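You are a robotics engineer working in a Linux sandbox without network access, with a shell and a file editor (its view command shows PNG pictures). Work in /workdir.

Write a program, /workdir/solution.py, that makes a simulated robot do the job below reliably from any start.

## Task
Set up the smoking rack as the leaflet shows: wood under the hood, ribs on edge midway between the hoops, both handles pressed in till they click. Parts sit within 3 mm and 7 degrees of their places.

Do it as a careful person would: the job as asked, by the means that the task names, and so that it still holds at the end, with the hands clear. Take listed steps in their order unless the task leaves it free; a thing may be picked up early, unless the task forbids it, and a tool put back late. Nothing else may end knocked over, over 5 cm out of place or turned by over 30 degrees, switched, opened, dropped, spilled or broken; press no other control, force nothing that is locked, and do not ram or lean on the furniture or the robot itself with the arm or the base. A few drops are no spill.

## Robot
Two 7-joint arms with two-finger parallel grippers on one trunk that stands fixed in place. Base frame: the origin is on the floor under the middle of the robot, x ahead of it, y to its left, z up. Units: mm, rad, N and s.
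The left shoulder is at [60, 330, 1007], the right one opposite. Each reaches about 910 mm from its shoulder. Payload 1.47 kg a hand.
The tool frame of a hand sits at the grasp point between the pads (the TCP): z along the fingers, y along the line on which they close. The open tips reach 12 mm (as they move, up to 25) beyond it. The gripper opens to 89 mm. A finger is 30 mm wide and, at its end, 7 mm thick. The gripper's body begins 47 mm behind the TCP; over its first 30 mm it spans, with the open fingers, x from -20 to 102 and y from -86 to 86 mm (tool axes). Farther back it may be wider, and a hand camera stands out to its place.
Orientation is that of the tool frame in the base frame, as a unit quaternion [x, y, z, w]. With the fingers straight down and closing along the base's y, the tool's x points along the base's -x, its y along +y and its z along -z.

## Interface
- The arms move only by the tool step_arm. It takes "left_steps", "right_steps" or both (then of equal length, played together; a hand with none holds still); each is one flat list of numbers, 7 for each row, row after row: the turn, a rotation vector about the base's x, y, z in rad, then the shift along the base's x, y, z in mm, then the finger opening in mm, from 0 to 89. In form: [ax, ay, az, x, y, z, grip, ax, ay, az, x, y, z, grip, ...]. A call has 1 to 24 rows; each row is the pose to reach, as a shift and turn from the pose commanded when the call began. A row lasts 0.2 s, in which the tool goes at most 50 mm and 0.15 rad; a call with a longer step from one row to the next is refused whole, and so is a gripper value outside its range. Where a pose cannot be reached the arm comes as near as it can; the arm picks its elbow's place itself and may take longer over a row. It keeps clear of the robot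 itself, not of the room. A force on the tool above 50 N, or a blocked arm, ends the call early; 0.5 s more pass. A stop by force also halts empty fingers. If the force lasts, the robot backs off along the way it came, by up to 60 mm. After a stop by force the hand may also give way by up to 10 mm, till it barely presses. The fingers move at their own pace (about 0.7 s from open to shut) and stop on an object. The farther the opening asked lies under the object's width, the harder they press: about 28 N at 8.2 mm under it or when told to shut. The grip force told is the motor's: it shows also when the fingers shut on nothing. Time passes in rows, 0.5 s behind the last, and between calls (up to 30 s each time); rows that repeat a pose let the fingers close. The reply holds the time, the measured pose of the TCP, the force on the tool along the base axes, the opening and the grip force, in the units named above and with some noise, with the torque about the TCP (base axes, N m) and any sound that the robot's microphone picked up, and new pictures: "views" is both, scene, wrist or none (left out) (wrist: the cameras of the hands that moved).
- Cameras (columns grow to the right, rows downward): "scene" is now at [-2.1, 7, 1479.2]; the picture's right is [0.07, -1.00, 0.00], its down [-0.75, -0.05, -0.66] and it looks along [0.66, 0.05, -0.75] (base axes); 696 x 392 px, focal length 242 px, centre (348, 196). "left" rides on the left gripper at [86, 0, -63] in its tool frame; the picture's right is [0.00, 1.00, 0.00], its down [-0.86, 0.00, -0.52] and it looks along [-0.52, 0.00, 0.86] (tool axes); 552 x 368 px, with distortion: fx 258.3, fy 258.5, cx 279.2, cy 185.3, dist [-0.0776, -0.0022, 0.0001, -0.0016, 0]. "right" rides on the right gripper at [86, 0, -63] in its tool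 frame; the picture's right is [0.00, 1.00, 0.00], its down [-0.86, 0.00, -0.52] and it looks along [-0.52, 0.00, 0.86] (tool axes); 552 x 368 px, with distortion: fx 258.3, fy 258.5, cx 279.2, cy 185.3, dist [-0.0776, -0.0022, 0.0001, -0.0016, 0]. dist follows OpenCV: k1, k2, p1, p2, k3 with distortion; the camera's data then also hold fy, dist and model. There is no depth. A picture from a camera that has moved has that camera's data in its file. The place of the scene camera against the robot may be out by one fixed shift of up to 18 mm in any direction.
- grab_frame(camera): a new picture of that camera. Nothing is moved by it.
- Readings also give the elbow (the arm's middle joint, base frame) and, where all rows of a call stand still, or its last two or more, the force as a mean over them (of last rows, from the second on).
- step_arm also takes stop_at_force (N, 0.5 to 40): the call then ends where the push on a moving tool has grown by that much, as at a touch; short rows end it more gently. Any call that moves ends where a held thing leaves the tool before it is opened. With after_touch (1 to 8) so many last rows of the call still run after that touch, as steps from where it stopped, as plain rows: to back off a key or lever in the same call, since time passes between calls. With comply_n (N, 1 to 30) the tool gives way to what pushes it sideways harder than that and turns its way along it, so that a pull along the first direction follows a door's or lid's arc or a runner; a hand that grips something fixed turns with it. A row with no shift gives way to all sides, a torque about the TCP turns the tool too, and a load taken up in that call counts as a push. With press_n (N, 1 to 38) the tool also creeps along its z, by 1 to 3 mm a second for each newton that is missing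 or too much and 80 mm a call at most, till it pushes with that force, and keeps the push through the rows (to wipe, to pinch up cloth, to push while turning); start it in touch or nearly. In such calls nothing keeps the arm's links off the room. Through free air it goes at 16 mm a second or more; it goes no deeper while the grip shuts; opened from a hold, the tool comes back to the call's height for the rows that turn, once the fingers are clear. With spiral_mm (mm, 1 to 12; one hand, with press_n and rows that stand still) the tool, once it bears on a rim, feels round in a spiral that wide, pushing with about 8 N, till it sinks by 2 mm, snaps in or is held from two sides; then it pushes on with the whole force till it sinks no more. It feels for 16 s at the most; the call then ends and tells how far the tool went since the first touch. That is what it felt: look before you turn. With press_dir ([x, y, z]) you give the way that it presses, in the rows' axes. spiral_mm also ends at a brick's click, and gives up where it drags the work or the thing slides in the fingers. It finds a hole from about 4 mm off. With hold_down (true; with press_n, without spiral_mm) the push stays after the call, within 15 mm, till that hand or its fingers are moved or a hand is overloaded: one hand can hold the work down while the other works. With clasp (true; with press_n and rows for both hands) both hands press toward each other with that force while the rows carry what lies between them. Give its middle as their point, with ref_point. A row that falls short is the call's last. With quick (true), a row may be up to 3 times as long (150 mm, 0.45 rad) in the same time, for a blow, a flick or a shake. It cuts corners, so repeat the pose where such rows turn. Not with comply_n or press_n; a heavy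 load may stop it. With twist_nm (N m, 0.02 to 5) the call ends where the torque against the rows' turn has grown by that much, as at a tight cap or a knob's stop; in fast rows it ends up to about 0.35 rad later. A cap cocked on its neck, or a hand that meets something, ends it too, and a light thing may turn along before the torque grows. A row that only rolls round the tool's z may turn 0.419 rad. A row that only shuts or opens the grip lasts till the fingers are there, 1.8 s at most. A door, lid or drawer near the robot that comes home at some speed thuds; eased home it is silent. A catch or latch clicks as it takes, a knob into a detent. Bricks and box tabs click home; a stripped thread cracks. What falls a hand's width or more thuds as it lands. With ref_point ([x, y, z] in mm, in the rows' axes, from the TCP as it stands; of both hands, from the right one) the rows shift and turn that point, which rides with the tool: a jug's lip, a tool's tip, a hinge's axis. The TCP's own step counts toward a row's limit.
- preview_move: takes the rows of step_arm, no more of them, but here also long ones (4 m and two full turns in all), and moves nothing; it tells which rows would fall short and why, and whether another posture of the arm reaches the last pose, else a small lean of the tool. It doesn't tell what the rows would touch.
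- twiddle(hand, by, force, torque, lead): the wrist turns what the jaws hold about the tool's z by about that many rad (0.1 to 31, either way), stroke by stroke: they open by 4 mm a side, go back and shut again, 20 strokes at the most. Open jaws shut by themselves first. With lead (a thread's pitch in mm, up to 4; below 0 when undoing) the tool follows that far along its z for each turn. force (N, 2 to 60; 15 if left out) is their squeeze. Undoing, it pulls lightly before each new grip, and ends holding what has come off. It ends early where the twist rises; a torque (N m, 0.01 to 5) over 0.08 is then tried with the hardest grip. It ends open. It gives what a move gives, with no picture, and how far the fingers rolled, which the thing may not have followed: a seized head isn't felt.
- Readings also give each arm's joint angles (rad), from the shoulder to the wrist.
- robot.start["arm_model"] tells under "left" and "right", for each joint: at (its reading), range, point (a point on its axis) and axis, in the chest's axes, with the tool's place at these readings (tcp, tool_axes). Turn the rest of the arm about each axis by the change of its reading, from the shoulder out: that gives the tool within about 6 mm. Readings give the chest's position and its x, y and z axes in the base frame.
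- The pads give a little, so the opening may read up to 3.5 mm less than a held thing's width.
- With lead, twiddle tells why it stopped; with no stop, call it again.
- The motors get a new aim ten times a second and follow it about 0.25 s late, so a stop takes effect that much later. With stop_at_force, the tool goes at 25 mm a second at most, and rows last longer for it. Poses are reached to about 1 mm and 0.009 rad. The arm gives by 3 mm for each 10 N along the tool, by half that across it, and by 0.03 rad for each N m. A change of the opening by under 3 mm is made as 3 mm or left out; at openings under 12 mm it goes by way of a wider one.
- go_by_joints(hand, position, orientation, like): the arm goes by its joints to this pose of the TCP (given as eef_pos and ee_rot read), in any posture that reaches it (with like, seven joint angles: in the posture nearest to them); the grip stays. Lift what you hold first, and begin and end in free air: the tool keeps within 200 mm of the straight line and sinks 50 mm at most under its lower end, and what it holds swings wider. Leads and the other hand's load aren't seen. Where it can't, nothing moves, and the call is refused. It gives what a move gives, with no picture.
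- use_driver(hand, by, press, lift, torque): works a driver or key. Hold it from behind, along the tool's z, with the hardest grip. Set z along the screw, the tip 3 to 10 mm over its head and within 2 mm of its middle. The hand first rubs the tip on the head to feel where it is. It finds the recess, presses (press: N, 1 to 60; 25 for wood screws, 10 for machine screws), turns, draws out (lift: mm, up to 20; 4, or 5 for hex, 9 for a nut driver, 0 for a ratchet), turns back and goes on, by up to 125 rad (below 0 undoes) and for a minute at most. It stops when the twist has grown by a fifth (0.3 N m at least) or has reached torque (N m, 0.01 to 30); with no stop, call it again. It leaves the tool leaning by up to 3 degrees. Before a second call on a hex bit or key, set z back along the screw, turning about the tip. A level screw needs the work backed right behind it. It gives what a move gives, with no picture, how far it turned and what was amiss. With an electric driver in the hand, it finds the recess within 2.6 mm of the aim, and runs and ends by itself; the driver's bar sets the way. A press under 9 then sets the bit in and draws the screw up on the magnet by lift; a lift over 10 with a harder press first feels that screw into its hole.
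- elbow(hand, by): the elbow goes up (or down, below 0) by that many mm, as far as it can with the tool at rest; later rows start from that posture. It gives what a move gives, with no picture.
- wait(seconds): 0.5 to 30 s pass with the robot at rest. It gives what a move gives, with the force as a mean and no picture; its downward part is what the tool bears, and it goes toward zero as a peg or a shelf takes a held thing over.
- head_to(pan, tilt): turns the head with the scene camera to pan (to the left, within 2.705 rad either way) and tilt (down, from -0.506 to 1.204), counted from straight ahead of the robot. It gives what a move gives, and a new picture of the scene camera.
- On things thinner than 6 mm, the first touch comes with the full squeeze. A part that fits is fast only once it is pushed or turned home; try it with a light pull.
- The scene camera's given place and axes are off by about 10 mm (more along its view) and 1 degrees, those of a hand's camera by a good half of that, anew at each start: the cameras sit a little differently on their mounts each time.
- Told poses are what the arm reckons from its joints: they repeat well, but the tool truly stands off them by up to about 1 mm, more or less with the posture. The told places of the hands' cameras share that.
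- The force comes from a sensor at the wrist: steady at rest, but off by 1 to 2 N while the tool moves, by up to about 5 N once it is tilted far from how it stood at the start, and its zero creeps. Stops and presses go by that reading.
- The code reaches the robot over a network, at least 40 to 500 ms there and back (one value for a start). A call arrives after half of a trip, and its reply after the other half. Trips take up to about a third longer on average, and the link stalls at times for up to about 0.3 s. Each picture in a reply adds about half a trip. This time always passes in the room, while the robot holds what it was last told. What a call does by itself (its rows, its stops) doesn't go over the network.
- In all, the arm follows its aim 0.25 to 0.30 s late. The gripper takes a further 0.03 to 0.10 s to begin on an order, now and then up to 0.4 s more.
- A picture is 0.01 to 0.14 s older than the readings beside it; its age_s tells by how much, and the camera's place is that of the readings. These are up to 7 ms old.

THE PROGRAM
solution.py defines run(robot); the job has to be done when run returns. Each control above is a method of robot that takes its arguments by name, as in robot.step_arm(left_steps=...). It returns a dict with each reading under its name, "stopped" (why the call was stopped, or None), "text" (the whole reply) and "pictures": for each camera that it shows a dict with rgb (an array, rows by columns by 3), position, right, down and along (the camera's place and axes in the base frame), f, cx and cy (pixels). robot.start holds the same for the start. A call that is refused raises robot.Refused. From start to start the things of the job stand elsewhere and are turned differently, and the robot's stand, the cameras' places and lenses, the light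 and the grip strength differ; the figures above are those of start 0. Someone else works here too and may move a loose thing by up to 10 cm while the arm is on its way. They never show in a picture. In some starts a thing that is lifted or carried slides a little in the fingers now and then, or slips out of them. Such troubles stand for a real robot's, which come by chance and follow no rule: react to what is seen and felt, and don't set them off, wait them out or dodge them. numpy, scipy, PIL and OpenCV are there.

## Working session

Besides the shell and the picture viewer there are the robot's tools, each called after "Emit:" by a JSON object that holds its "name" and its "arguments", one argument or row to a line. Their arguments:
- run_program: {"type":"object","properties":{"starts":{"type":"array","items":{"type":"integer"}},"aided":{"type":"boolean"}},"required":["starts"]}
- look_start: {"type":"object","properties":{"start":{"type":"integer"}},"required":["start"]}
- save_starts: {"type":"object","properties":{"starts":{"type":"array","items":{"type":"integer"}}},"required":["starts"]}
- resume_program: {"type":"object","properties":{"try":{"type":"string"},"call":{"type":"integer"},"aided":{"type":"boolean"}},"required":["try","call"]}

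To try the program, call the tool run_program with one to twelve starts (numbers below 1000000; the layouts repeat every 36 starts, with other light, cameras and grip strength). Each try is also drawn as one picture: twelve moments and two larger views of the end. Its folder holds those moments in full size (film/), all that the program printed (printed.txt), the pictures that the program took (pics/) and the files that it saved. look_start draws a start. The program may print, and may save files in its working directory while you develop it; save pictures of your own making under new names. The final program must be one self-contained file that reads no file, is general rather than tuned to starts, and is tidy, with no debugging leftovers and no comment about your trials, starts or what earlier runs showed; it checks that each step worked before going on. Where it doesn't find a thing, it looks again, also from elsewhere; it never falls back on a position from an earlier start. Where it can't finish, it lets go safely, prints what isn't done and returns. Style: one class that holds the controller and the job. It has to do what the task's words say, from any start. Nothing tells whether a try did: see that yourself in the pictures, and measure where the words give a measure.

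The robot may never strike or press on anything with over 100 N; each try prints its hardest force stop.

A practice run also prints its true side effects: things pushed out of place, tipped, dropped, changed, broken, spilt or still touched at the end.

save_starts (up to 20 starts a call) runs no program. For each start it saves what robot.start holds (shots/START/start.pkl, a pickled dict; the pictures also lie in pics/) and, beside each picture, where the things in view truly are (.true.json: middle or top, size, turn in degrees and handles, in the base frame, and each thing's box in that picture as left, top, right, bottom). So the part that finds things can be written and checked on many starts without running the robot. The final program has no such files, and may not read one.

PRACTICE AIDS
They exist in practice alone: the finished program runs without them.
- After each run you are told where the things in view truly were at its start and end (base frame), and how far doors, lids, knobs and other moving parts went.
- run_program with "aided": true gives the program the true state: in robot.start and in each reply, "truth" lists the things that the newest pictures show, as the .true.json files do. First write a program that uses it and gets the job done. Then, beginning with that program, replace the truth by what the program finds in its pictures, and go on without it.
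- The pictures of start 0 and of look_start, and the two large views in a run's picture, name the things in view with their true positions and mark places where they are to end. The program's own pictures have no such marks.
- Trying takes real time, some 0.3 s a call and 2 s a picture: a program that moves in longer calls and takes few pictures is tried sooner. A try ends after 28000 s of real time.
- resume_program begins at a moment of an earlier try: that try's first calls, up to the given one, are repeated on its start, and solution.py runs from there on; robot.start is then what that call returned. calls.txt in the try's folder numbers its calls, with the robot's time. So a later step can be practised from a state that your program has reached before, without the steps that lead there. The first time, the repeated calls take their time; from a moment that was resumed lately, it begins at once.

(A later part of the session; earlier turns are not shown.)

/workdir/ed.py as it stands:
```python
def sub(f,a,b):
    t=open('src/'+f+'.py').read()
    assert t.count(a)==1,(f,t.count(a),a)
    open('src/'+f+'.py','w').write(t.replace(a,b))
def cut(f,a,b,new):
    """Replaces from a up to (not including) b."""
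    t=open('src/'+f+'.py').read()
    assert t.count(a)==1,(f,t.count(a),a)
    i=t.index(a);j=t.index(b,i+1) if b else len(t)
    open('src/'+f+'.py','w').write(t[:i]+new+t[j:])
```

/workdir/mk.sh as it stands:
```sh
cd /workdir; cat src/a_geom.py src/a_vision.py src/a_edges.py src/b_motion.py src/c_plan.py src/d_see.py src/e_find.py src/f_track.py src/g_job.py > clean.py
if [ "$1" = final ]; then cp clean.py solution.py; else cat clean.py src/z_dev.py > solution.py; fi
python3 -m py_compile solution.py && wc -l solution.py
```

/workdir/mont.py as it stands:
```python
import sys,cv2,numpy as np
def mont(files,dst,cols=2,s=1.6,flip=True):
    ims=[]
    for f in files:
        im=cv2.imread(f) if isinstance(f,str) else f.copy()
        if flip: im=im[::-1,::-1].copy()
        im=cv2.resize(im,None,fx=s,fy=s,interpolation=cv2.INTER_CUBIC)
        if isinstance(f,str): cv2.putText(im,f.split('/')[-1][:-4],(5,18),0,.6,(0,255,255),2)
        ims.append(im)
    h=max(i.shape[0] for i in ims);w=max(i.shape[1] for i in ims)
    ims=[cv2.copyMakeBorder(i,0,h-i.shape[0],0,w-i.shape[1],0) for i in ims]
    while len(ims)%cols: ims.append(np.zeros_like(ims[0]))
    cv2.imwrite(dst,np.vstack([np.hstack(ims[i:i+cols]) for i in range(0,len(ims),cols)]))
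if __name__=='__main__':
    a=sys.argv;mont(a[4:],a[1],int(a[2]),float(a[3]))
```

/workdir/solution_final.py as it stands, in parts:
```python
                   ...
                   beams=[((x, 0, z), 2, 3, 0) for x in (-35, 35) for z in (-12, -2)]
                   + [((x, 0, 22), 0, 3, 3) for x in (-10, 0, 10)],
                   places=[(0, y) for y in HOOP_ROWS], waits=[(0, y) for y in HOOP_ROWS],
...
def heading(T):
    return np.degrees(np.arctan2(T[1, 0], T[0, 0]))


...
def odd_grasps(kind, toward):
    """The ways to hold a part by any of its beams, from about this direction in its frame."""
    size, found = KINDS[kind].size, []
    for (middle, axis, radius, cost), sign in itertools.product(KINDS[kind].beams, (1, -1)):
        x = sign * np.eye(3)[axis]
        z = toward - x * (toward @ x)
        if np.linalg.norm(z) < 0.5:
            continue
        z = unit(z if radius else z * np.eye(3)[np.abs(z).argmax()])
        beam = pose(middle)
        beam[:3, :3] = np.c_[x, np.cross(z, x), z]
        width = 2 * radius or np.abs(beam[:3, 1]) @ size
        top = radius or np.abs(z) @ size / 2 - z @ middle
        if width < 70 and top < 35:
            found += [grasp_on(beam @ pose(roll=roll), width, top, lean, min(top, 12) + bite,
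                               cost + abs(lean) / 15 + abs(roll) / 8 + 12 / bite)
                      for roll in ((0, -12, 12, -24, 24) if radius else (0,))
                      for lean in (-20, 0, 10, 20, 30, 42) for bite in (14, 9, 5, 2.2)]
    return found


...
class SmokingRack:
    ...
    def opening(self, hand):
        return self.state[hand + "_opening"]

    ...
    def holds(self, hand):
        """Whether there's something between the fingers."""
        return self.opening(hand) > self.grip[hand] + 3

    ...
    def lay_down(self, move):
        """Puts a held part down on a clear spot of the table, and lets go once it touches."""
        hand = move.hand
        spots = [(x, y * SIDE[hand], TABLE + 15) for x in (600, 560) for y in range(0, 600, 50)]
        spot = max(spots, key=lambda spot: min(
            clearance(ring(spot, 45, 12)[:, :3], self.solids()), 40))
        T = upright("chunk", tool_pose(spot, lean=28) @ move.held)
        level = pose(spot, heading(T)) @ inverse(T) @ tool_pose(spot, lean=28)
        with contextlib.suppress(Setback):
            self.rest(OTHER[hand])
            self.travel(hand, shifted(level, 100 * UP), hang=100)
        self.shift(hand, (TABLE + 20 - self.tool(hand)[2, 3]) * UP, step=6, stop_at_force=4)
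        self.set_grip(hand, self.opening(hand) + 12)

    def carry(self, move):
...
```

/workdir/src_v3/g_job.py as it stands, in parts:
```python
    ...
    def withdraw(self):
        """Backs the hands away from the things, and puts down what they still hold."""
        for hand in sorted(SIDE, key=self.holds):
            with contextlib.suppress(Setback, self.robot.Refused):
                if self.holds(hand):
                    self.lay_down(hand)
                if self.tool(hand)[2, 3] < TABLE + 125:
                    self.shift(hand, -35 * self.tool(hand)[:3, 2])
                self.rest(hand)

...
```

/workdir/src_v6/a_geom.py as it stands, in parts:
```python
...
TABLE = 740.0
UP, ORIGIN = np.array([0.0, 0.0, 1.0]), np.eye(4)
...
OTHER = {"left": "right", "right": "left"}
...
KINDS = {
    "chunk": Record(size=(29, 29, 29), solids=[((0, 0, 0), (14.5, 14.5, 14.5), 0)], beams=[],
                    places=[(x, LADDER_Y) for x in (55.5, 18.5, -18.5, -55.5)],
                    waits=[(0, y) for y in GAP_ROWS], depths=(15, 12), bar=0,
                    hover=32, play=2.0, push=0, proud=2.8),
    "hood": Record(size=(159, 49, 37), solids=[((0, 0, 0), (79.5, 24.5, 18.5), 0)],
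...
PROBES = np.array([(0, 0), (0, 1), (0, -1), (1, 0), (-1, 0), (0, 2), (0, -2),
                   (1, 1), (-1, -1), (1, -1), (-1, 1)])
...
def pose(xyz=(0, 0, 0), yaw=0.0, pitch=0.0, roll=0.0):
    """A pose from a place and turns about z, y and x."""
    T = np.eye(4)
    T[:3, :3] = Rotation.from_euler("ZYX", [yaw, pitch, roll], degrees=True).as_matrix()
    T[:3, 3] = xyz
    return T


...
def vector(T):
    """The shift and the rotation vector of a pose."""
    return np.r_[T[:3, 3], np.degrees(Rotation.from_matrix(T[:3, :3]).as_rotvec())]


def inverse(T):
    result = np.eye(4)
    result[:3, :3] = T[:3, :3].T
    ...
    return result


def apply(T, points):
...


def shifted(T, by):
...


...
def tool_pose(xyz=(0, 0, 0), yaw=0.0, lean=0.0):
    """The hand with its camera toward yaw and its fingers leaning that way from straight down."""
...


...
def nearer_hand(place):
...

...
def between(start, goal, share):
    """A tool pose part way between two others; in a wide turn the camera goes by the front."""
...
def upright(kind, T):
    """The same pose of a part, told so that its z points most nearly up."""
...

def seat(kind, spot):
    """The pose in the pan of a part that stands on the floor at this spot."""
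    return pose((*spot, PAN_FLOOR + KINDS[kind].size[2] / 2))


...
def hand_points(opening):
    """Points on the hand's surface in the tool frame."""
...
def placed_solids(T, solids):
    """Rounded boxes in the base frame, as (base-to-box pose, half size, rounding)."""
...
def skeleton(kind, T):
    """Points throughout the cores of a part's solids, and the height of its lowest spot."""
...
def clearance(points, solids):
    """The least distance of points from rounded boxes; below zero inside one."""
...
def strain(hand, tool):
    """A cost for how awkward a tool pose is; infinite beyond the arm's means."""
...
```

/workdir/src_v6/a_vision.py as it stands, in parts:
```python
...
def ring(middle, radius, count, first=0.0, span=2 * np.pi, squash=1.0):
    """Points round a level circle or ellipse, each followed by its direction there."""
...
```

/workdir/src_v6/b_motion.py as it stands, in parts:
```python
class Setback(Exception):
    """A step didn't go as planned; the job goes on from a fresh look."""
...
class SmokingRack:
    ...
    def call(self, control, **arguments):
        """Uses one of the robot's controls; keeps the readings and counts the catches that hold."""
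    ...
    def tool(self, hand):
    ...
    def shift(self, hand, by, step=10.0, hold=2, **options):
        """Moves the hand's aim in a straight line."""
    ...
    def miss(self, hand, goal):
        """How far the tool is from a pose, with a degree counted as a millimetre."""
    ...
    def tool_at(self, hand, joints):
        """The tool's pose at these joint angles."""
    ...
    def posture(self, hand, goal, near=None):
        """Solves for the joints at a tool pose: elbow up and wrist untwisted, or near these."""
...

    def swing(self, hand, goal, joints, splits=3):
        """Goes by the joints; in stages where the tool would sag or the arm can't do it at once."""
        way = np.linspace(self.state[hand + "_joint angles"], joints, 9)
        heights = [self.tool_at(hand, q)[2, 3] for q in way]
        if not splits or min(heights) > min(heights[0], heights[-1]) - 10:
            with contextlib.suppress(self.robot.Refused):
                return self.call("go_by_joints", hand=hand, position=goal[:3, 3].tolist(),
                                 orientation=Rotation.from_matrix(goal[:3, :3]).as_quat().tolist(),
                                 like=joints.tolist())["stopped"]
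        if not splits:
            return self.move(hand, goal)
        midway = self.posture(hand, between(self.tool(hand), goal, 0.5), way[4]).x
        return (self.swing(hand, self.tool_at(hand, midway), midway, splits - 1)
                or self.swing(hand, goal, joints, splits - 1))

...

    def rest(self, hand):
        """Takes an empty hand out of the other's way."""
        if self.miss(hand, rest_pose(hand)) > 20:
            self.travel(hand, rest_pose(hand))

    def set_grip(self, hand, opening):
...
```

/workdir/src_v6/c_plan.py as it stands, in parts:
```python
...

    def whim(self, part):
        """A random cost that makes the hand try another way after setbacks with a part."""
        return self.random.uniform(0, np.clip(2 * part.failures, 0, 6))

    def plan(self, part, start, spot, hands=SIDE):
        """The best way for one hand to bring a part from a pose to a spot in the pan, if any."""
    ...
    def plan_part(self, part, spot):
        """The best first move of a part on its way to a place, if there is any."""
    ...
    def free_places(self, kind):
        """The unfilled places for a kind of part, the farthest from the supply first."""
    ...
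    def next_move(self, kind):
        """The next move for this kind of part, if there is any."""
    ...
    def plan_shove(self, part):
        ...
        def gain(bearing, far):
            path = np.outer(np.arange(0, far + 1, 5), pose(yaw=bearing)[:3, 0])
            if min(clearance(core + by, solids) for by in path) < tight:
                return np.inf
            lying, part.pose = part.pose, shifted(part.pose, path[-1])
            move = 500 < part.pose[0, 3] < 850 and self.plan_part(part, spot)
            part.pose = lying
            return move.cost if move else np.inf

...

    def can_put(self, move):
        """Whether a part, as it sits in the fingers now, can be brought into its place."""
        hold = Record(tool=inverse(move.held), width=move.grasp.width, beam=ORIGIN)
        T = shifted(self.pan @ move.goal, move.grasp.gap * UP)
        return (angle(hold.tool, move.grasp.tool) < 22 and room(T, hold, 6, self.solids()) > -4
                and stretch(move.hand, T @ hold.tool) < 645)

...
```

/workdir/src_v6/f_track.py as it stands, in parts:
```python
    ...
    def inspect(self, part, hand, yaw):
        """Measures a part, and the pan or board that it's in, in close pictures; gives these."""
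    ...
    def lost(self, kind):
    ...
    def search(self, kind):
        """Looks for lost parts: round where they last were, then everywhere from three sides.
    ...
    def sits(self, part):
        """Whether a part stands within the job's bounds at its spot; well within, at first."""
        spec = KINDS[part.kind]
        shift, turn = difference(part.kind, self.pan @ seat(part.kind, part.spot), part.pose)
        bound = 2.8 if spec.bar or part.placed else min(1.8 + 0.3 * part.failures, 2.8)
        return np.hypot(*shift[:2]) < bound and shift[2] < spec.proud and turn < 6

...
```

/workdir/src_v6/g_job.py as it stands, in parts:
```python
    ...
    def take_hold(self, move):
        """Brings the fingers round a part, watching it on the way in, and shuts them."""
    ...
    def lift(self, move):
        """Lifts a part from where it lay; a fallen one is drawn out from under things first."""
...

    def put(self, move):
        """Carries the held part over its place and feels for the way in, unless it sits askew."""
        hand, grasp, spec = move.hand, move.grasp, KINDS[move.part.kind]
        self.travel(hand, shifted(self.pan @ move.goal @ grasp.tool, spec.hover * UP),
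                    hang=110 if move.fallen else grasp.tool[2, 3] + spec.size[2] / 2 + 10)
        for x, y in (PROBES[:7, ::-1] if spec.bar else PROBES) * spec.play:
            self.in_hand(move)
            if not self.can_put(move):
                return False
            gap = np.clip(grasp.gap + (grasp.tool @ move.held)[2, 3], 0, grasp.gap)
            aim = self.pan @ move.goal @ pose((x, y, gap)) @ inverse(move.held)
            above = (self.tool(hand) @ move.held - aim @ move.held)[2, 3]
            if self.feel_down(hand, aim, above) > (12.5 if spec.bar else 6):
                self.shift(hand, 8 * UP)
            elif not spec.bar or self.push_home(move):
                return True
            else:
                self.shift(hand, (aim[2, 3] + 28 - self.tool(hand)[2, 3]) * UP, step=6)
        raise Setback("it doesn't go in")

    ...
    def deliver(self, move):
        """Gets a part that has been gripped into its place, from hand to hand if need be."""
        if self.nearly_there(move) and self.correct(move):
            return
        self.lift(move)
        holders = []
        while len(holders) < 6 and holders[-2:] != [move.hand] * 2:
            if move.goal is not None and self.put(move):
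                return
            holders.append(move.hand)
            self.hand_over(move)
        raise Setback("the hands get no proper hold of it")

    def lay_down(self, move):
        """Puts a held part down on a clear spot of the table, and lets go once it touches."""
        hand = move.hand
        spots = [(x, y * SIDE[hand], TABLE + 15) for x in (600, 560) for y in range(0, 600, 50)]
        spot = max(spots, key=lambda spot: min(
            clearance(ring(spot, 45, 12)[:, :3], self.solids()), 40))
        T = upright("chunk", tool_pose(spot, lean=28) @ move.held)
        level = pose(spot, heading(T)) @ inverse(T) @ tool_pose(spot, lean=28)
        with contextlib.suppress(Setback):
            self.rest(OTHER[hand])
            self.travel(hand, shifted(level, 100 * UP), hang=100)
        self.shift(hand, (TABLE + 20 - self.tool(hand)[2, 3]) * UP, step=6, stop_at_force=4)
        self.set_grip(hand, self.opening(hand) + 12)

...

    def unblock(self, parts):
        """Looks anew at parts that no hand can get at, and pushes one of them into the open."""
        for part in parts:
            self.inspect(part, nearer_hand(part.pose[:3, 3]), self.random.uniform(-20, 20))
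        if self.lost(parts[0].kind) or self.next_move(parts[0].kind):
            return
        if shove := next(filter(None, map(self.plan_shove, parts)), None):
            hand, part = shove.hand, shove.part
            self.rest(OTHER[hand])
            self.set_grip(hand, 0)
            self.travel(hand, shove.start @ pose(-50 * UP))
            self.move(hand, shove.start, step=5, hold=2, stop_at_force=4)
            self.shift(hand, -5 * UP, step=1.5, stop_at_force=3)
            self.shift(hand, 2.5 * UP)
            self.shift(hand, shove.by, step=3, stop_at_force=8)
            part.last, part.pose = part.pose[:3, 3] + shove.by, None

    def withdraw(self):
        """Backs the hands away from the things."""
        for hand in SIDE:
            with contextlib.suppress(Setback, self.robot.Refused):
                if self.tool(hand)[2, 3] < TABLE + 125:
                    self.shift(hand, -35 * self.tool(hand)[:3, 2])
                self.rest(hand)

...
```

```bash
cd /workdir && ls runs/037_start138 runs/037_start138/film && cat mc.py ed.py seq.py pix.py endcheck.py | head -230; nproc; free -g
```

```text
runs/037_start138:
calls.txt
film
film.png
pics
printed.txt
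solution.py

runs/037_start138/film:
00_0s.png
01_36s.png
02_94s.png
03_173s.png
04_246s.png
05_381s.png
06_529s.png
07_816s.png
08_954s.png
09_1138s.png
10_1418s.png
11_1682s.png
from dw import *
LAY=[((705,50,4),(637,356,4),(715,-239)),((700,-25,-6),(724,290,-6),(680,-298)),((737,-98,4),(681,219,1),(759,-378)),((669,-88,9),(626,227,4),(710,-367)),((688,145,6),(636,457,11),(720,-132)),((713,-74,-7),(690,255,-12),(660,-350))]
def scene(rng,kind,k):
    S=SmokingRack(Record(start={}));p,b,r=LAY[rng.integers(len(LAY))]
    S.pan=pose((p[0],p[1],TABLE),p[2]);S.board=pose((b[0],b[1],TABLE),b[2])@pose((45,1,0))
    home={'hoop':S.seats('hoop')[:5],'handle':S.seats('handle')[:2],'hood':[S.board@pose((-121,-10,28.5),90)],
          'rib':[pose((*r,TABLE),p[2])@pose((0,62-62*i,39)) for i in range(4)],'chunk':[pose((r[0]-150,r[1]+100-90*i,760),30*i) for i in range(4)]}
    order=list(KINDS)
    for kd in order:
        S.supply[kd]=np.mean([T[:3,3] for T in home[kd]],0)
        for i,q in enumerate(S.of_kind(kd)):
            if (order.index(kd),i)<(order.index(kind),k): q.spot=S.free_places(kd)[0];q.placed=True;q.pose=S.pan@seat(kd,q.spot)
            else: q.pose=home[kd][i]
    return S
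def dropped(rng,kind):
    k=rng.integers(len(KINDS[kind].places));S=scene(rng,kind,k);q=S.of_kind(kind)[k];a=q.pose[:3,3];b=(S.pan@seat(kind,S.free_places(kind)[0]))[:3,3];q.pose=None
    c0=a+(b-a)*rng.random()**2+np.r_[rng.normal(0,(70,45)),0]
    for n in range(3000):
        c=c0+np.r_[rng.normal(0,5+n/30,2),0];inb=apply(inverse(S.board),c)
        floor=745 if (np.abs(apply(inverse(S.pan),c)[:2])<(87,157)).all() else 750 if -170<inb[0]<80 and abs(inb[1])<135 or abs(c[1]-S.supply['rib'][1])<135 and abs(c[0]+40-S.supply['rib'][0])<125 else 740
        T=pose(c,rng.uniform(0,360),0,{'chunk':0,'hoop':90,'rib':90,'handle':86,'hood':rng.choice([0,90])}[kind]);core,low=skeleton(kind,T);T=shifted(T,(floor-low)*UP)
        dense=np.vstack([apply(T,m+np.random.default_rng(0).uniform(-1,1,(150,3))*h) for m,h,r in KINDS[kind].solids]+[skeleton(kind,T)[0]])
        if clearance(dense,S.solids())>KINDS[kind].solids[0][2] and c[0]>520: break
    q.pose=T
    return S,q
if __name__=='__main__':
  kind=sys.argv[1];stat={}
  for seed in range(int(sys.argv[2]),int(sys.argv[3])):
    rng=np.random.default_rng(seed);S,q=dropped(rng,kind);t0=time.time()
    def ok(): return any(S.plan_part(q,s) for s in S.free_places(kind)[:1])
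    res='ok'
    if not ok():
        for o in S.of_kind(kind):
            if o is not q and not o.placed:
                for s in S.free_places(kind):
                    if S.plan_part(o,s) and clearance(skeleton(kind,S.pan@seat(kind,s))[0],placed_solids(q.pose,KINDS[kind].solids))>3: o.spot=s;o.placed=True;o.pose=S.pan@seat(kind,s);break
        if ok(): res='later'
        else:
            sh=bool(S.plan_shove(q));gone=[]
            for o in sorted((o for o in S.parts if o is not q and not(o.kind=='chunk' and o.placed)),key=lambda o:np.linalg.norm((o.pose-q.pose)[:2,3]))[:5]:
                gone.append(o.kind+'P'*o.placed);o.pose=None
                if ok(): break
            else: gone.append('NEVER')
            res='shove' if sh else 'stuck';print(seed,res,q.pose[:3,3],'pan',apply(inverse(S.pan),q.pose[:3,3])[:2],'board',apply(inverse(S.board),q.pose[:3,3])[:2],'%.0f'%heading(q.pose),gone,'%.0fs'%(time.time()-t0),flush=True)
    stat[res]=stat.get(res,0)+1
  print(kind,stat)
def sub(f,a,b):
    t=open('src/'+f+'.py').read()
    assert t.count(a)==1,(f,t.count(a),a)
    open('src/'+f+'.py','w').write(t.replace(a,b))
def cut(f,a,b,new):
    """Replaces from a up to (not including) b."""
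    t=open('src/'+f+'.py').read()
    assert t.count(a)==1,(f,t.count(a),a)
    i=t.index(a);j=t.index(b,i+1) if b else len(t)
    open('src/'+f+'.py','w').write(t[:i]+new+t[j:])
import sys
L=[l.split() for l in open(f'runs/{sys.argv[1]}/calls.txt')]
s='';t0=0
for n,t,_,c,*r in L:
    n=int(n);t=float(t)
    if n%100==1: s+='\n%4d '%n
    elif n%10==1: s+=' '
    ch={'go_by_joints':'j','step_arm':'.','grab_frame':'P'}.get(c,'?')
    s+=ch if t-t0<15 else '#';t0=t
print(s)
"""pix.py run call,call,... out : montage of the pictures taken at these calls."""
import sys,glob,cv2,numpy as np
run=sys.argv[1]
calls=[int(l.split()[0]) for l in open(f'runs/{run}/calls.txt') if 'grab_frame' in l]
fs=sorted((f for f in glob.glob(f'data/{run}/*.png') if '/000_' not in f),key=lambda f:int(f.split('/')[-1].split('_')[0]))
F=dict(zip(calls[-len(fs):],fs));T=[]
for a in sys.argv[2].split(','):
    lo,hi=(list(map(int,a.split('-')))*2)[:2]
    for n in F:
        if lo<=n<=hi:
            im=cv2.imread(F[n])[::-1,::-1].copy();cv2.putText(im,'%d %s'%(n,F[n].split('/')[-1]),(3,15),0,.55,(0,255,255),1);T.append(im)
while len(T)%3: T.append(0*T[0])
cv2.imwrite(sys.argv[3],np.vstack([np.hstack(T[i:i+3]) for i in range(0,len(T),3)]));print(len(calls),len(fs),len(T))
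"""Measures the end state of unaided runs from their own pictures."""
from dw import *
import json
CT=np.eye(4);CT[:3,:3]=Rotation.from_matrix(np.c_[(0,1,0),(-.856,0,-.517),(-.517,0,.856)]).as_matrix();CT[:3,3]=CAMERA
def load(S,f):
    p=json.load(open(f.replace('data/','runs/').replace('/'+f.split('/')[-1],'/pics/'+f.split('/')[-1])[:-4]+'.json'));p['rgb']=cv2.imread(f)[...,::-1]
    C=pose(p['position']);C[:3,:3]=Rotation.from_matrix(np.c_[p['right'],p['down'],p['along']]).as_matrix()
    v=S.develop(p,f.split('_')[-1][:-4],C@inverse(CT),89);v.p=p;v.n=int(f.split('/')[-1].split('_')[0]);return v
def setup(run):
    S=SmokingRack(Record(start={}))
    fs=sorted((f for f in glob.glob(f'data/{run}/*.png') if '/000_' not in f),key=lambda f:int(f.split('/')[-1].split('_')[0]))
    views=[load(S,f) for f in fs[:10]];S.pan=S.hunt_fixture('pan',views,SOCKET_TOP).pose
    for hand,i in(('right',10),('left',15)):
        close=[load(S,f) for f in fs[i:i+5]];S.balance(hand,close)
        close+=S.nearest_views('pan',S.pan,[v for v in views if v.hand==hand],[],2);S.pan=S.calibrate(hand,close,S.pan)
    S.board=pose((0,0,0));return S,fs
if __name__=='__main__':
  for d in sorted(glob.glob('data/'+sys.argv[1])):
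    S,fs=setup(d[5:]);V=[load(S,f) for f in fs[-14:]];print(d,flush=True)
    for kind in KINDS:
        for q,spot in zip(S.of_kind(kind),KINDS[kind].places):
            if kind!='chunk': q.spot=spot;q.pose=S.pan@seat(kind,spot)
    f=S.lock('pan',S.pan,V[:4],(5,5,.3,.03,.03,2),(12,6,0),blockers=S.part_solids());S.pan=f.pose
    for q in S.parts:
        if q.spot: q.pose=S.pan@seat(q.kind,q.spot)
    out=[]
    for i in range(0,14,2):
        vs=V[i:i+2];S.refit('pan',vs);kind='hood' if i==0 else 'rib' if i<10 else 'handle'
        q=min(S.of_kind(kind),key=lambda q:abs(q.pose[1,3]-np.mean([v.told[1,3] for v in vs])))
        S.locate(q,vs);sh,t=difference(kind,S.pan@seat(kind,q.spot),q.pose);out.append('%s%d %s %.1f'%(kind[:2],q.spot[1],sh,t))
    print('  pan',S.pan[:2,3],' | '.join(out),flush=True)
2
               total        used        free      shared  buff/cache   available
Mem:               3           0           3           0           0           3
Swap:              0           0           0
```

View /workdir/start0/pics/000_scene.png

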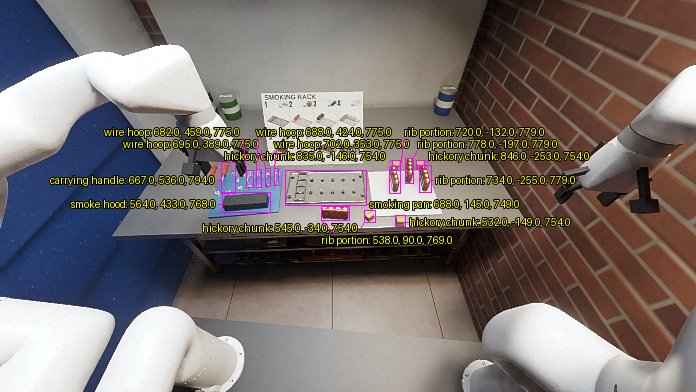

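View /workdir/runs/037_start138/film.png

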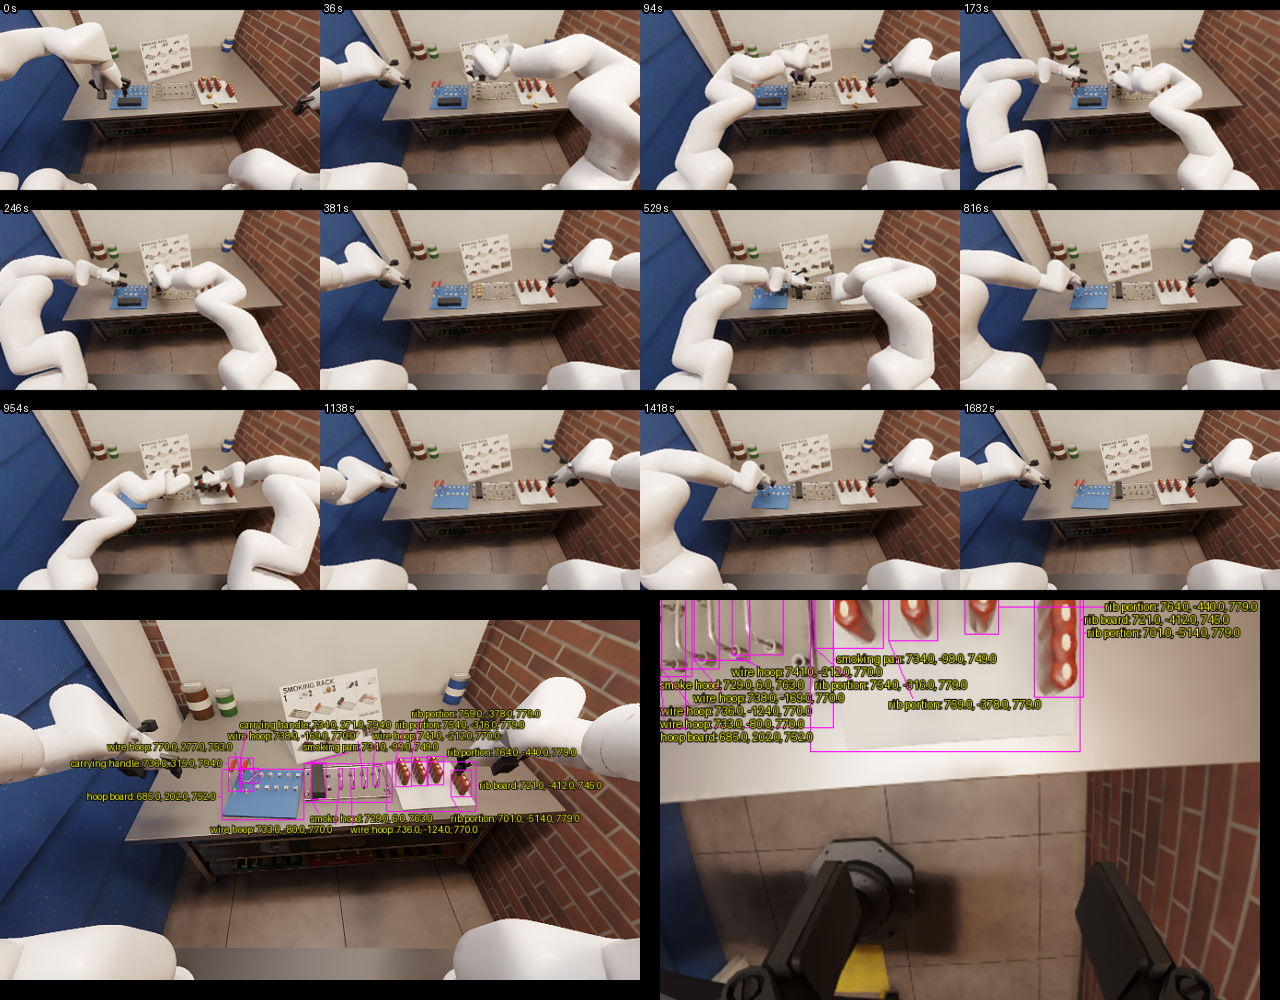

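```bash
cd /workdir && cat runs/037_start138/printed.txt runs/037_start135/printed.txt runs/037_start140/printed.txt runs/033_start132/printed.txt runs/033_start134/printed.txt; python3 seq.py 037_start138; cat dw.py
```

```text
hoop: the arm was stopped on its way
hoop: no hand could get at it
hoop: no hand could get at it
hoop: the fingers didn't close on it squarely
hoop: no hand could get at it
hoop: no hand could get at it
hoop: no hand could get at it
hoop: no hand could get at it
hoop: no hand could get at it
hoop: no hand could get at it
hoop: no hand could get at it
Stopped, as a hoop won't go into its place.
Not done: hoop, rib, handle.
chunk: it isn't where it was seen
hoop: it slipped out
rib: the arm was stopped on its way
rib: the arm was stopped on its way
handle: the arm was stopped on its way
Stopped, as a handle isn't to be found.
Not done: handle.
hoop: the arm was stopped on its way
handle: the arm was stopped on its way
The rack is set up.
hoop: it slipped out
hoop: it slipped out
handle: the arm was stopped on its way
The rack is set up.
chunk: the arm was stopped on its way
hoop: the arm was stopped on its way
hoop: it slipped out
The rack is set up.

   1 jjjPjPjPjP jPjjPjPjPj PjP#PjjPjj PjjPjPjjPj PjjPjjPjP# jjPjP.j..P ....P...jj j.Pj.P.... ...j.j.PjP jPjP.j...P
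 101 ..P...jjj. Pj.P...... .j.j.PjPjP jP.j...P.P ...j.Pj.P. ...j.j.PjP jPjP.j.... .P.P...j.P j.P....... j.j.PjPjj.
 201 P.j.P..j.. P....P...j j.Pj.P.... .P.j.P.... ...j.j.PjP .jj.P.j.P. .j..P..P.. .jj.Pj.P.j jj.P...... .P.jjj.P.j
 301 jj.P....j. j.PjP.j.P. j.P..j..P. .P...j.Pj. P.jjj.P... ....P.jjj. P.jjjj.P.. ..j.jj.PjP jj.P.j.P.. jj.....P.P
 401 ...j.Pj.P. j.P....... P.j.P.j.P. ...j.j.PjP .j.P.j.P.. j..P...P.. .jj.PjPjPj P#.P.j.P.. j.....P.P. ..j.Pj.P.j
 501 .P.......P .j.P.j.P.. ..jj.Pj.P. j.P.j.P.j. P.j.P#jj.P .j.P.j.P.j .P..jjj... ....jj.PjP jPjP#PjPjP jPjP#.P.j.
 601 P.j.P.j.P. .j........ ...jj.PjPj PjP#.P.j.P .j.P.j.P#j j.P.j.P.j. P.j.P..jjj .......jj. PjPjPjP#.P .j.P.j.P.j
 701 .P#jj.P.j. P.j.P.j.P# jj.P.j.P.j .P.j.P#jj. P.j.P.j.P. j.P#jj.P.j .P.j.P.j.P #j
"""Offline access to dev runs (018 on)."""
import pickle,glob,time,sys
from mont import mont
exec(''.join(open('src/'+f+'.py').read() for f in ('a_geom','a_vision','a_edges','b_motion','c_plan','d_see','e_find','f_track','g_job')))
np.set_printoptions(precision=1,suppress=True,linewidth=170)
NAME={'hickory chunk':'chunk','smoke hood':'hood','wire hoop':'hoop','rib portion':'rib','carrying handle':'handle','smoking pan':'pan','hoop board':'board'}
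class Run:
    def __init__(s,run):
        s.dir=sorted(glob.glob(f'runs/{run}'))[-1];s.log=pickle.load(open(s.dir+'/log.pkl','rb'));s.S=SmokingRack(Record(start={}));s.by={p['n']:p for p in s.log};s.cache={}
        fs=sorted((f for f in glob.glob('data/'+s.dir[5:]+'/*.png') if '/000_' not in f),key=lambda f:int(f.split('/')[-1].split('_')[0]))[-len(s.log):];s.file=dict(zip(s.by,fs))
    def view(s,n):
        if n in s.cache: return s.cache[n]
        p=dict(s.by[n]);p['rgb']=cv2.imread(s.file[n])[...,::-1]
        v=s.S.develop(p,p['hand'],p['tool'],p['open']);v.p=p;v.n=n;v.tag=p['tag']
        v.truth=[Record(kind=NAME[t['name']],pose=pose(t['centre'],t['yaw']+90),tilt=t['tilt']) for t in p['truth'] or [] if t['name'] in NAME]
        for t in v.truth:
            if t.kind=='pan': t.pose[2,3]=740
        if len(s.cache)>30: s.cache.clear()
        s.cache[n]=v;return v
    def at(s,n):
        p=s.by[n];S=s.S;S.mount=dict(p['mount']);S.grey=p['grey'];S.pan=p['pan'];S.board=p['board']
        for q,(k,T,pl) in zip(S.parts,p['parts']): q.pose=T;q.place=pl
        return S
    def tagged(s,*t): return [p['n'] for p in s.log if any(x in p['tag'] for x in t)]
def draw(S,v,items,s=2,box=None,blockers=(),text=None):
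    im=cv2.resize(np.ascontiguousarray(v.p['rgb'][...,::-1]),None,fx=s,fy=s,interpolation=cv2.INTER_CUBIC);U=[]
    for kind,T in items:
        if kind is None: continue
        rows,_=S.visible(v,kind,T,list(blockers));uv=pixels(v,apply(inverse(S.camera(v))@T,rows[:,:3]));U.append(uv)
        for q,c in zip((uv+.5)*s-.5,rows[:,6]): cv2.circle(im,(int(q[0]*16),int(q[1]*16)),12,(0,255,0) if c else (255,0,255),-1,cv2.LINE_AA,4)
    if isinstance(box,int):
        c=pixels(v,apply(inverse(S.camera(v)),items[0][1][:3,3]));x,y=np.clip(c-box/2,0,[552-box,368-box]).astype(int);box=(x,y,x+box,y+box)
    if box is not None: im=im[int(box[1]*s):int(box[3]*s),int(box[0]*s):int(box[2]*s)].copy()
    im=im[::-1,::-1].copy()
    if text: cv2.putText(im,text,(3,13),0,.45,(0,255,255),1)
    return im
def near(kind,T,truth): return min((t for t in truth if t.kind==kind),key=lambda t:np.linalg.norm((t.pose-T)[:3,3]),default=None)
def err(kind,T,truth):
    t=near(kind,T,truth)
    if t is None or np.linalg.norm((t.pose-T)[:3,3])>40: return 'none'
    per=90 if kind=='chunk' else 180
    return '%s y%.1f t%.0f/%d'%(np.round(apply(inverse(t.pose),T[:3,3]),1),(heading(T)-heading(t.pose)+per/2)%per-per/2,tilt(T),t.tilt%90 if kind=='chunk' else t.tilt)
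```

```bash
cd /workdir && (OMP_NUM_THREADS=1 timeout 560 python3 mc.py hoop 0 60 > o1 2>&1 & OMP_NUM_THREADS=1 timeout 560 sh -c 'python3 mc.py rib 0 40; python3 mc.py handle 0 40; python3 mc.py chunk 0 30' > o2 2>&1; wait); cat o1 o2
```

```text
26 shove [808.7 298.2 743. ] pan [ 99.1 390.2] board [84.  75.9] 86 ['handle'] 17s
34 stuck [890.8  30.9 743. ] pan [184. -32.] board [ 185.5 -343. ] -43 ['hoopP', 'hoopP', 'hoopP', 'hoopP', 'hoodP', 'NEVER'] 2s
hoop {'ok': 57, 'shove': 1, 'stuck': 1, 'later': 1}
12 stuck [824.5 -30.9 752. ] pan [124.4   7.1] board [  88.5 -309.7] 88 ['hoopP', 'ribP', 'ribP', 'hoopP', 'hoopP', 'NEVER'] 28s
33 shove [ 793.2 -394.   762. ] pan [  35.4 -299.2] board [  56.5 -615.9] -88 ['hoopP', 'hoopP', 'ribP', 'hoopP', 'ribP', 'NEVER'] 5s
34 stuck [887.6  46.6 752. ] pan [182.  -16.1] board [ 183.4 -327.1] -43 ['hoopP', 'ribP', 'ribP', 'hoopP', 'hoopP', 'NEVER'] 2s
35 stuck [ 874.3 -204.8  752. ] pan [ 129.5 -116.2] board [ 140.8 -428.2] -86 ['hoopP', 'hoopP', 'ribP', 'hoopP', 'ribP', 'NEVER'] 15s
rib {'ok': 35, 'stuck': 3, 'later': 1, 'shove': 1}
handle {'ok': 40}
chunk {'ok': 30}
```

```bash
cd /workdir && python3 pix.py 037_start138 528-548,600-612 m1.png
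```

```text
175 175 9
```

View /workdir/m1.png

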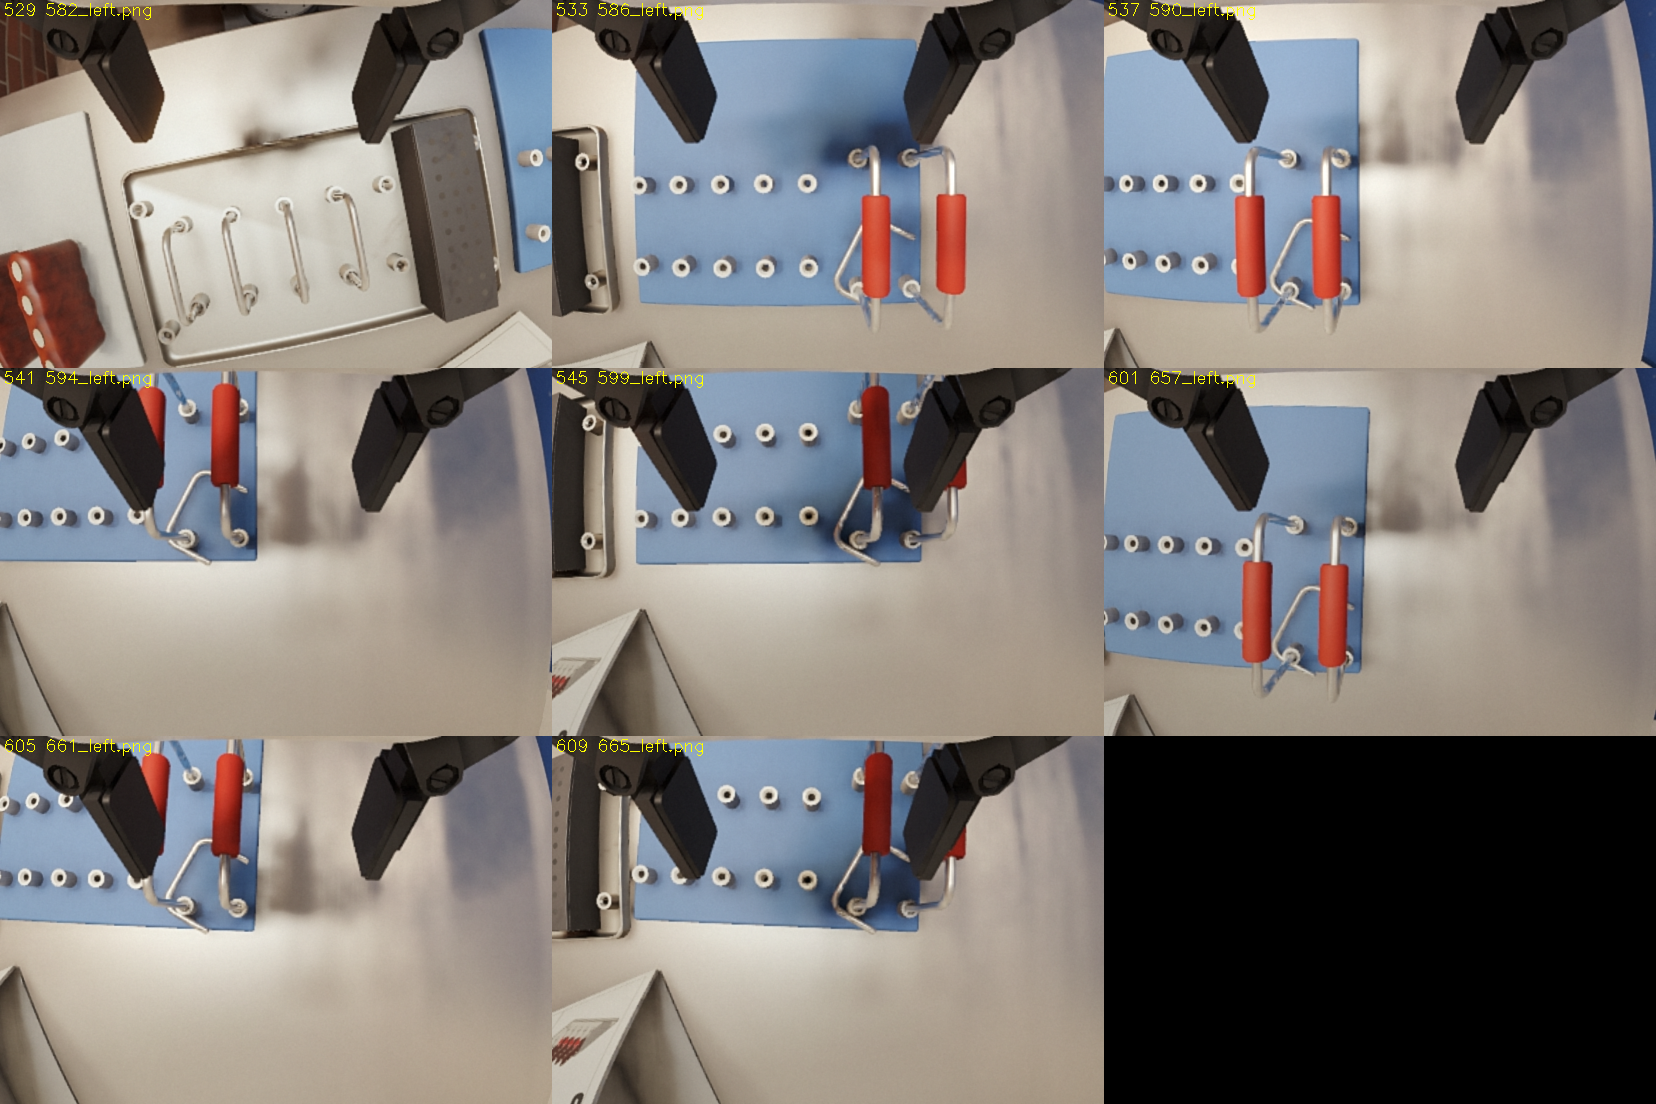

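```bash
cd /workdir && cat > e10.py <<'EOF'
from ed import *
# helpers
sub('a_geom','''def seat(kind, spot):''','''def half_height(part):
    return np.abs(part.pose[2, :3]) @ KINDS[part.kind].size / 2


@contextlib.contextmanager
def supposing(parts, T):
    """Pretends for a while that these parts are at another pose, or nowhere."""
    real = [part.pose for part in parts]
    for part in parts:
        part.pose = T
    yield
    for part, own in zip(parts, real):
        part.pose = own


def seat(kind, spot):''')
cut('b_motion','    def swing(self','    def rest(self','''    def swing(self, hand, goal, joints, stray, splits=3):
        """Goes by the joints; in stages if the tool would sag or stray, or the arm refuses."""
        way = np.linspace(self.state[hand + "_joint angles"], joints, 9)
        path = [self.tool_at(hand, q) for q in way]
        sag = min(path[0][2, 3], path[-1][2, 3]) - min(T[2, 3] for T in path)
        bow = np.linalg.norm(vector(inverse(between(path[0], path[-1], 0.5)) @ path[4]))
        if not splits or sag < 10 and bow < stray:
            with contextlib.suppress(self.robot.Refused):
                return self.call("go_by_joints", hand=hand, position=goal[:3, 3].tolist(),
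                                 orientation=Rotation.from_matrix(goal[:3, :3]).as_quat().tolist(),
                                 like=joints.tolist())["stopped"]
        if not splits:
            return self.move(hand, goal)
        midway = self.posture(hand, between(self.tool(hand), goal, 0.5), way[4]).x
        return (self.swing(hand, self.tool_at(hand, midway), midway, stray, splits - 1)
                or self.swing(hand, goal, joints, stray, splits - 1))

    def cross(self, hand, goal, level, stray=np.inf):
        """Takes the tool up to a level, across, and down to a pose."""
        start, end = (shifted(T, max(0, level - T[2, 3]) * UP) for T in (self.tool(hand), goal))
        if stopped := (self.miss(hand, start) > 2 and self.move(hand, start)
                       or self.swing(hand, end, self.posture(hand, end).x, stray)
                       or self.miss(hand, goal) > 2 and self.move(hand, goal, hold=1)):
            raise Setback(f"the arm was stopped on its way: {stopped}")

    def travel(self, hand, goal, hang=25.0):
        """Takes the tool to a pose over all that is near the way; it carries hang mm below it."""
        track = np.linspace(self.tool(hand)[:2, 3], goal[:2, 3], 12)
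        tops = [part.pose[2, 3] + half_height(part) for part in self.parts if part.pose is not None
                and np.linalg.norm(track - part.pose[:2, 3], axis=1).min() < 200]
        self.cross(hand, goal, max(tops + [TABLE + 45]) + 25 + hang)

    def ferry(self, move, goal):
        """Carries a part straight to a tool pose, no higher than it takes to clear the things."""
        load = np.vstack([skeleton(move.part.kind, move.held)[0], hand_points(move.grasp.width)])
        way = [between(self.tool(move.hand), goal, share) for share in np.linspace(0, 1, 40)]
        swept = np.vstack([apply(T, load) - T[2, 3] * UP for T in way])
        solids, level = self.solids() + self.hazards(move.part), TABLE + 300
        while (gap := min(clearance(swept + level * UP, solids), 45)) > 17:
            level -= gap - 15
        self.cross(move.hand, goal, level + 15, stray=9)

''')
sub('c_plan','''    def whim(self, part):''','''    def hazards(self, without):
        """Boxes round the table with its boards, and round wherever a loose part may be by now."""
        anywhere = [((0, 0, TABLE), (2000, 2000, 10), 0)]
        for part in self.parts:
            spec = KINDS[part.kind]
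            if part is not without and part.pose is None:
                anywhere.append(((0, 0, TABLE), (2000, 2000, 10 + spec.size[2]), 0))
            elif part is not without and not part.placed and not spec.bar:
                anywhere.append((part.pose[:3, 3], (130, 130, half_height(part)), 0))
        return placed_solids(ORIGIN, anywhere)

    def whim(self, part):''')
sub('c_plan','''            lying, part.pose = part.pose, shifted(part.pose, path[-1])
            move = 500 < part.pose[0, 3] < 850 and self.plan_part(part, spot)
            part.pose = lying
''','''            with supposing([part], shifted(part.pose, path[-1])):
                move = 500 < part.pose[0, 3] < 850 and self.plan_part(part, spot)
''')
sub('c_plan','''    def can_put(self, move):''','''    def plan_clearing(self, part):
        """A move, if any, that takes up one of the loose parts that keep the hands from a part."""
        others = sorted((other for other in self.parts
                         if other is not part and other.pose is not None and not other.placed),
                        key=lambda other: np.linalg.norm((other.pose - part.pose)[:2, 3]))[:2]
        with supposing(others, None):
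            if not self.plan_part(part, self.free_places(part.kind)[0]):
                return None
        moves = (self.plan_part(other, spot) for other in others
                 for spot in self.free_places(other.kind))
        return next(filter(None, moves), None)

    def can_put(self, move):''')
sub('f_track','''min(1.8 + 0.3 * part.failures, 2.8)''','''np.clip(1 + 0.3 * part.failures, 1.6, 2.8)''')
cut('g_job','    def put(self','        for x, y in (PROBES','''    def put(self, move):
        """Feels for the way in with a part that is held over its place, unless it sits askew."""
        hand, grasp, spec = move.hand, move.grasp, KINDS[move.part.kind]
''')
sub('g_job','''            if move.goal is not None and self.put(move):
                return
''','''            if move.goal is not None:
                over = shifted(self.pan @ move.goal @ move.grasp.tool,
                               KINDS[move.part.kind].hover * UP)
                if holders:
                    self.travel(move.hand, over, hang=110)
                else:
                    self.ferry(move, over)
                if self.put(move):
                    return
''')
cut('g_job','''        hand = move.hand
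        spots =''','''        T = upright("chunk"''','''        hand, solids = move.hand, self.solids()
        spots = apply(self.board, [(x, y, 15) for x in (-30, -80) for y in range(-880, 301, 20)])
        spot = min(spots, key=lambda spot: strain(hand, tool_pose(spot, lean=28))
                   - min(clearance(ring(spot, 45, 16, squash=1.6)[:, :3], solids), 45))
''')
cut('g_job','    def unblock(self','    def withdraw(self','''    def shove(self, plan):
        """Pushes a part along the table with the shut finger tips."""
        hand, part = plan.hand, plan.part
        self.rest(OTHER[hand])
        self.set_grip(hand, 0)
        self.travel(hand, plan.start @ pose(-50 * UP))
        self.move(hand, plan.start, step=5, hold=2, stop_at_force=4)
        self.shift(hand, -5 * UP, step=1.5, stop_at_force=3)
        self.shift(hand, 2.5 * UP)
        self.shift(hand, plan.by, step=3, stop_at_force=8)
        part.last, part.pose = part.pose[:3, 3] + plan.by, None

    def set_aside(self, move):
        """Takes a part out of the way, and sees where it has come to rest."""
        self.take_hold(move)
        self.lift(move)
        self.lay_down(move)
        self.withdraw()
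        self.search(move.part.kind)

    def unblock(self, parts):
        """Looks anew at parts that no hand can get at; pushes one free or clears the way to it."""
        for part in parts:
            self.inspect(part, nearer_hand(part.pose[:3, 3]), self.random.uniform(-20, 20))
        if self.lost(parts[0].kind) or self.next_move(parts[0].kind):
            return
        remedies = [(self.plan_shove, self.shove), (self.plan_clearing, self.set_aside)]
        for planner, remedy in remedies[::1 if parts[0].failures < 2 else -1]:
            if plan := next(filter(None, map(planner, parts)), None):
                return remedy(plan)

''')
EOF
python3 e10.py && grep -n "part.last" src/*.py
```

```text
src/f_track.py:136:        looks = [functools.partial(self.look_round, part.last, 70, 170)
src/f_track.py:137:                 for part in self.lost(kind) if part.last is not None]
src/f_track.py:175:        part.last, part.pose = part.pose[:3, 3], fit.pose if fit.fair else None
src/g_job.py:180:            move.part.last = self.tool(move.hand)[:3, 3]
src/g_job.py:241:        part.last, part.pose = part.pose[:3, 3] + plan.by, None
```

```bash
cd /workdir && cat > e11.py <<'EOF'
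from ed import *
sub('c_plan','''                 for spot in self.free_places(other.kind))''','''                 for spot in KINDS[other.kind].places)''')
cut('g_job','    def set_aside(self','    def unblock(self','''    def set_aside(self, move):
        """Takes a part out of the way, after a close look, and sees where it has come to rest."""
        part = move.part
        self.inspect(part, move.hand, heading(move.source @ move.grasp.tool))
        if move := part.pose is not None and self.plan_part(part, move.place):
            with contextlib.suppress(Setback):
                self.take_hold(move)
                self.lift(move)
                self.lay_down(move)
            part.last = self.tool(move.hand)[:3, 3]
            self.withdraw()
        self.search(part.kind)

''')
sub('g_job','''        self.shift(hand, (TABLE + 20 - self.tool(hand)[2, 3]) * UP, step=6, stop_at_force=4)
        self.set_grip(hand, self.opening(hand) + 12)
''','''        if self.holds(hand):
            self.shift(hand, (TABLE + 20 - self.tool(hand)[2, 3]) * UP, step=6, stop_at_force=4)
            self.set_grip(hand, self.opening(hand) + 12)
''')
sub('a_geom','(-20, 0, 10, 20, 30, 42)','(-20, 0, 10, 20, 30, 42, 52)')
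sub('a_geom','for x in (-10, 0, 10)],','for x in (-20, -10, 0, 10, 20)],')
EOF
python3 e11.py; sh mk.sh; (OMP_NUM_THREADS=1 timeout 560 python3 mc.py hoop 0 60 > o1 2>&1 & OMP_NUM_THREADS=1 timeout 560 sh -c 'python3 mc.py rib 0 40; python3 mc.py handle 0 20' > o2 2>&1; wait); cat o1 o2; cp solution_final.py solution.py; ls shots | head -3; cat kin.py | head -30
```

```text
2051 solution.py
26 shove [808.7 298.2 743. ] pan [ 99.1 390.2] board [84.  75.9] 86 ['handle'] 19s
hoop {'ok': 58, 'shove': 1, 'later': 1}
12 stuck [824.5 -30.9 752. ] pan [124.4   7.1] board [  88.5 -309.7] 88 ['hoopP', 'ribP', 'ribP', 'hoopP', 'hoopP', 'NEVER'] 30s
33 shove [ 793.2 -394.   762. ] pan [  35.4 -299.2] board [  56.5 -615.9] -88 ['hoopP', 'hoopP', 'ribP', 'hoopP', 'ribP', 'NEVER'] 5s
35 stuck [ 874.3 -204.8  752. ] pan [ 129.5 -116.2] board [ 140.8 -428.2] -86 ['hoopP', 'hoopP', 'ribP', 'hoopP', 'ribP', 'NEVER'] 15s
rib {'ok': 36, 'stuck': 2, 'later': 1, 'shove': 1}
handle {'ok': 20}
0
1
10
import numpy as np,pickle
from scipy.spatial.transform import Rotation as Rot
from scipy.optimize import least_squares
def ori(yaw=0,pitch=0,roll=0):
    return Rot.from_euler('ZYX',[yaw,-pitch,180+roll],degrees=True)
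def fk(m,q):
    R=np.eye(3);t=np.zeros(3)
    for a,p,d in zip(m['axis'],m['point'],np.array(q)-m['at']):
        r=Rot.from_rotvec(np.array(a)/np.linalg.norm(a)*d).as_matrix();p=np.array(p)
        t=t+R@(p-r@p);R=R@r
    return R@m['tcp']+t+[0,0,1007],R@np.array(m['tool_axes']).T
def ik(m,p,R,q0):
    lo,hi=np.array(m['range']).T
    def f(q):
        a,b=fk(m,q);return np.r_[a-p,200*Rot.from_matrix(b@R.as_matrix().T).as_rotvec(),.3*(q-q0),3*q[2]]
    s=least_squares(f,q0,bounds=(lo,hi));return s.x,np.linalg.norm(s.fun[:6])
if __name__=='__main__':
    d=pickle.load(open('shots/0/start.pkl','rb'))
    print(ori(0,30).as_matrix().round(2))
    for h,sg in(('left',1),('right',-1)):
        m=d['arm_model'][h]
        for p,o in [((480,330,1000),(0,30)),((700,330,790),(0,30)),((700,0,790),(0,0)),((700,-100,790),(0,30)),((700,-160,790),(0,30)),((700,-200,790),(0,45)),((540,0,770),(0,0)),((560,300,790),(-90,30)),((560,300,790),(90,30)),((846,253,770),(0,30))]:
            q,e=ik(m,np.array(p)*[1,sg,1],ori(o[0]*sg,o[1]),np.array([0,.3,0,1.6,0,1,0]))
            print(h,p,o,q.round(2),round(e,1))
```

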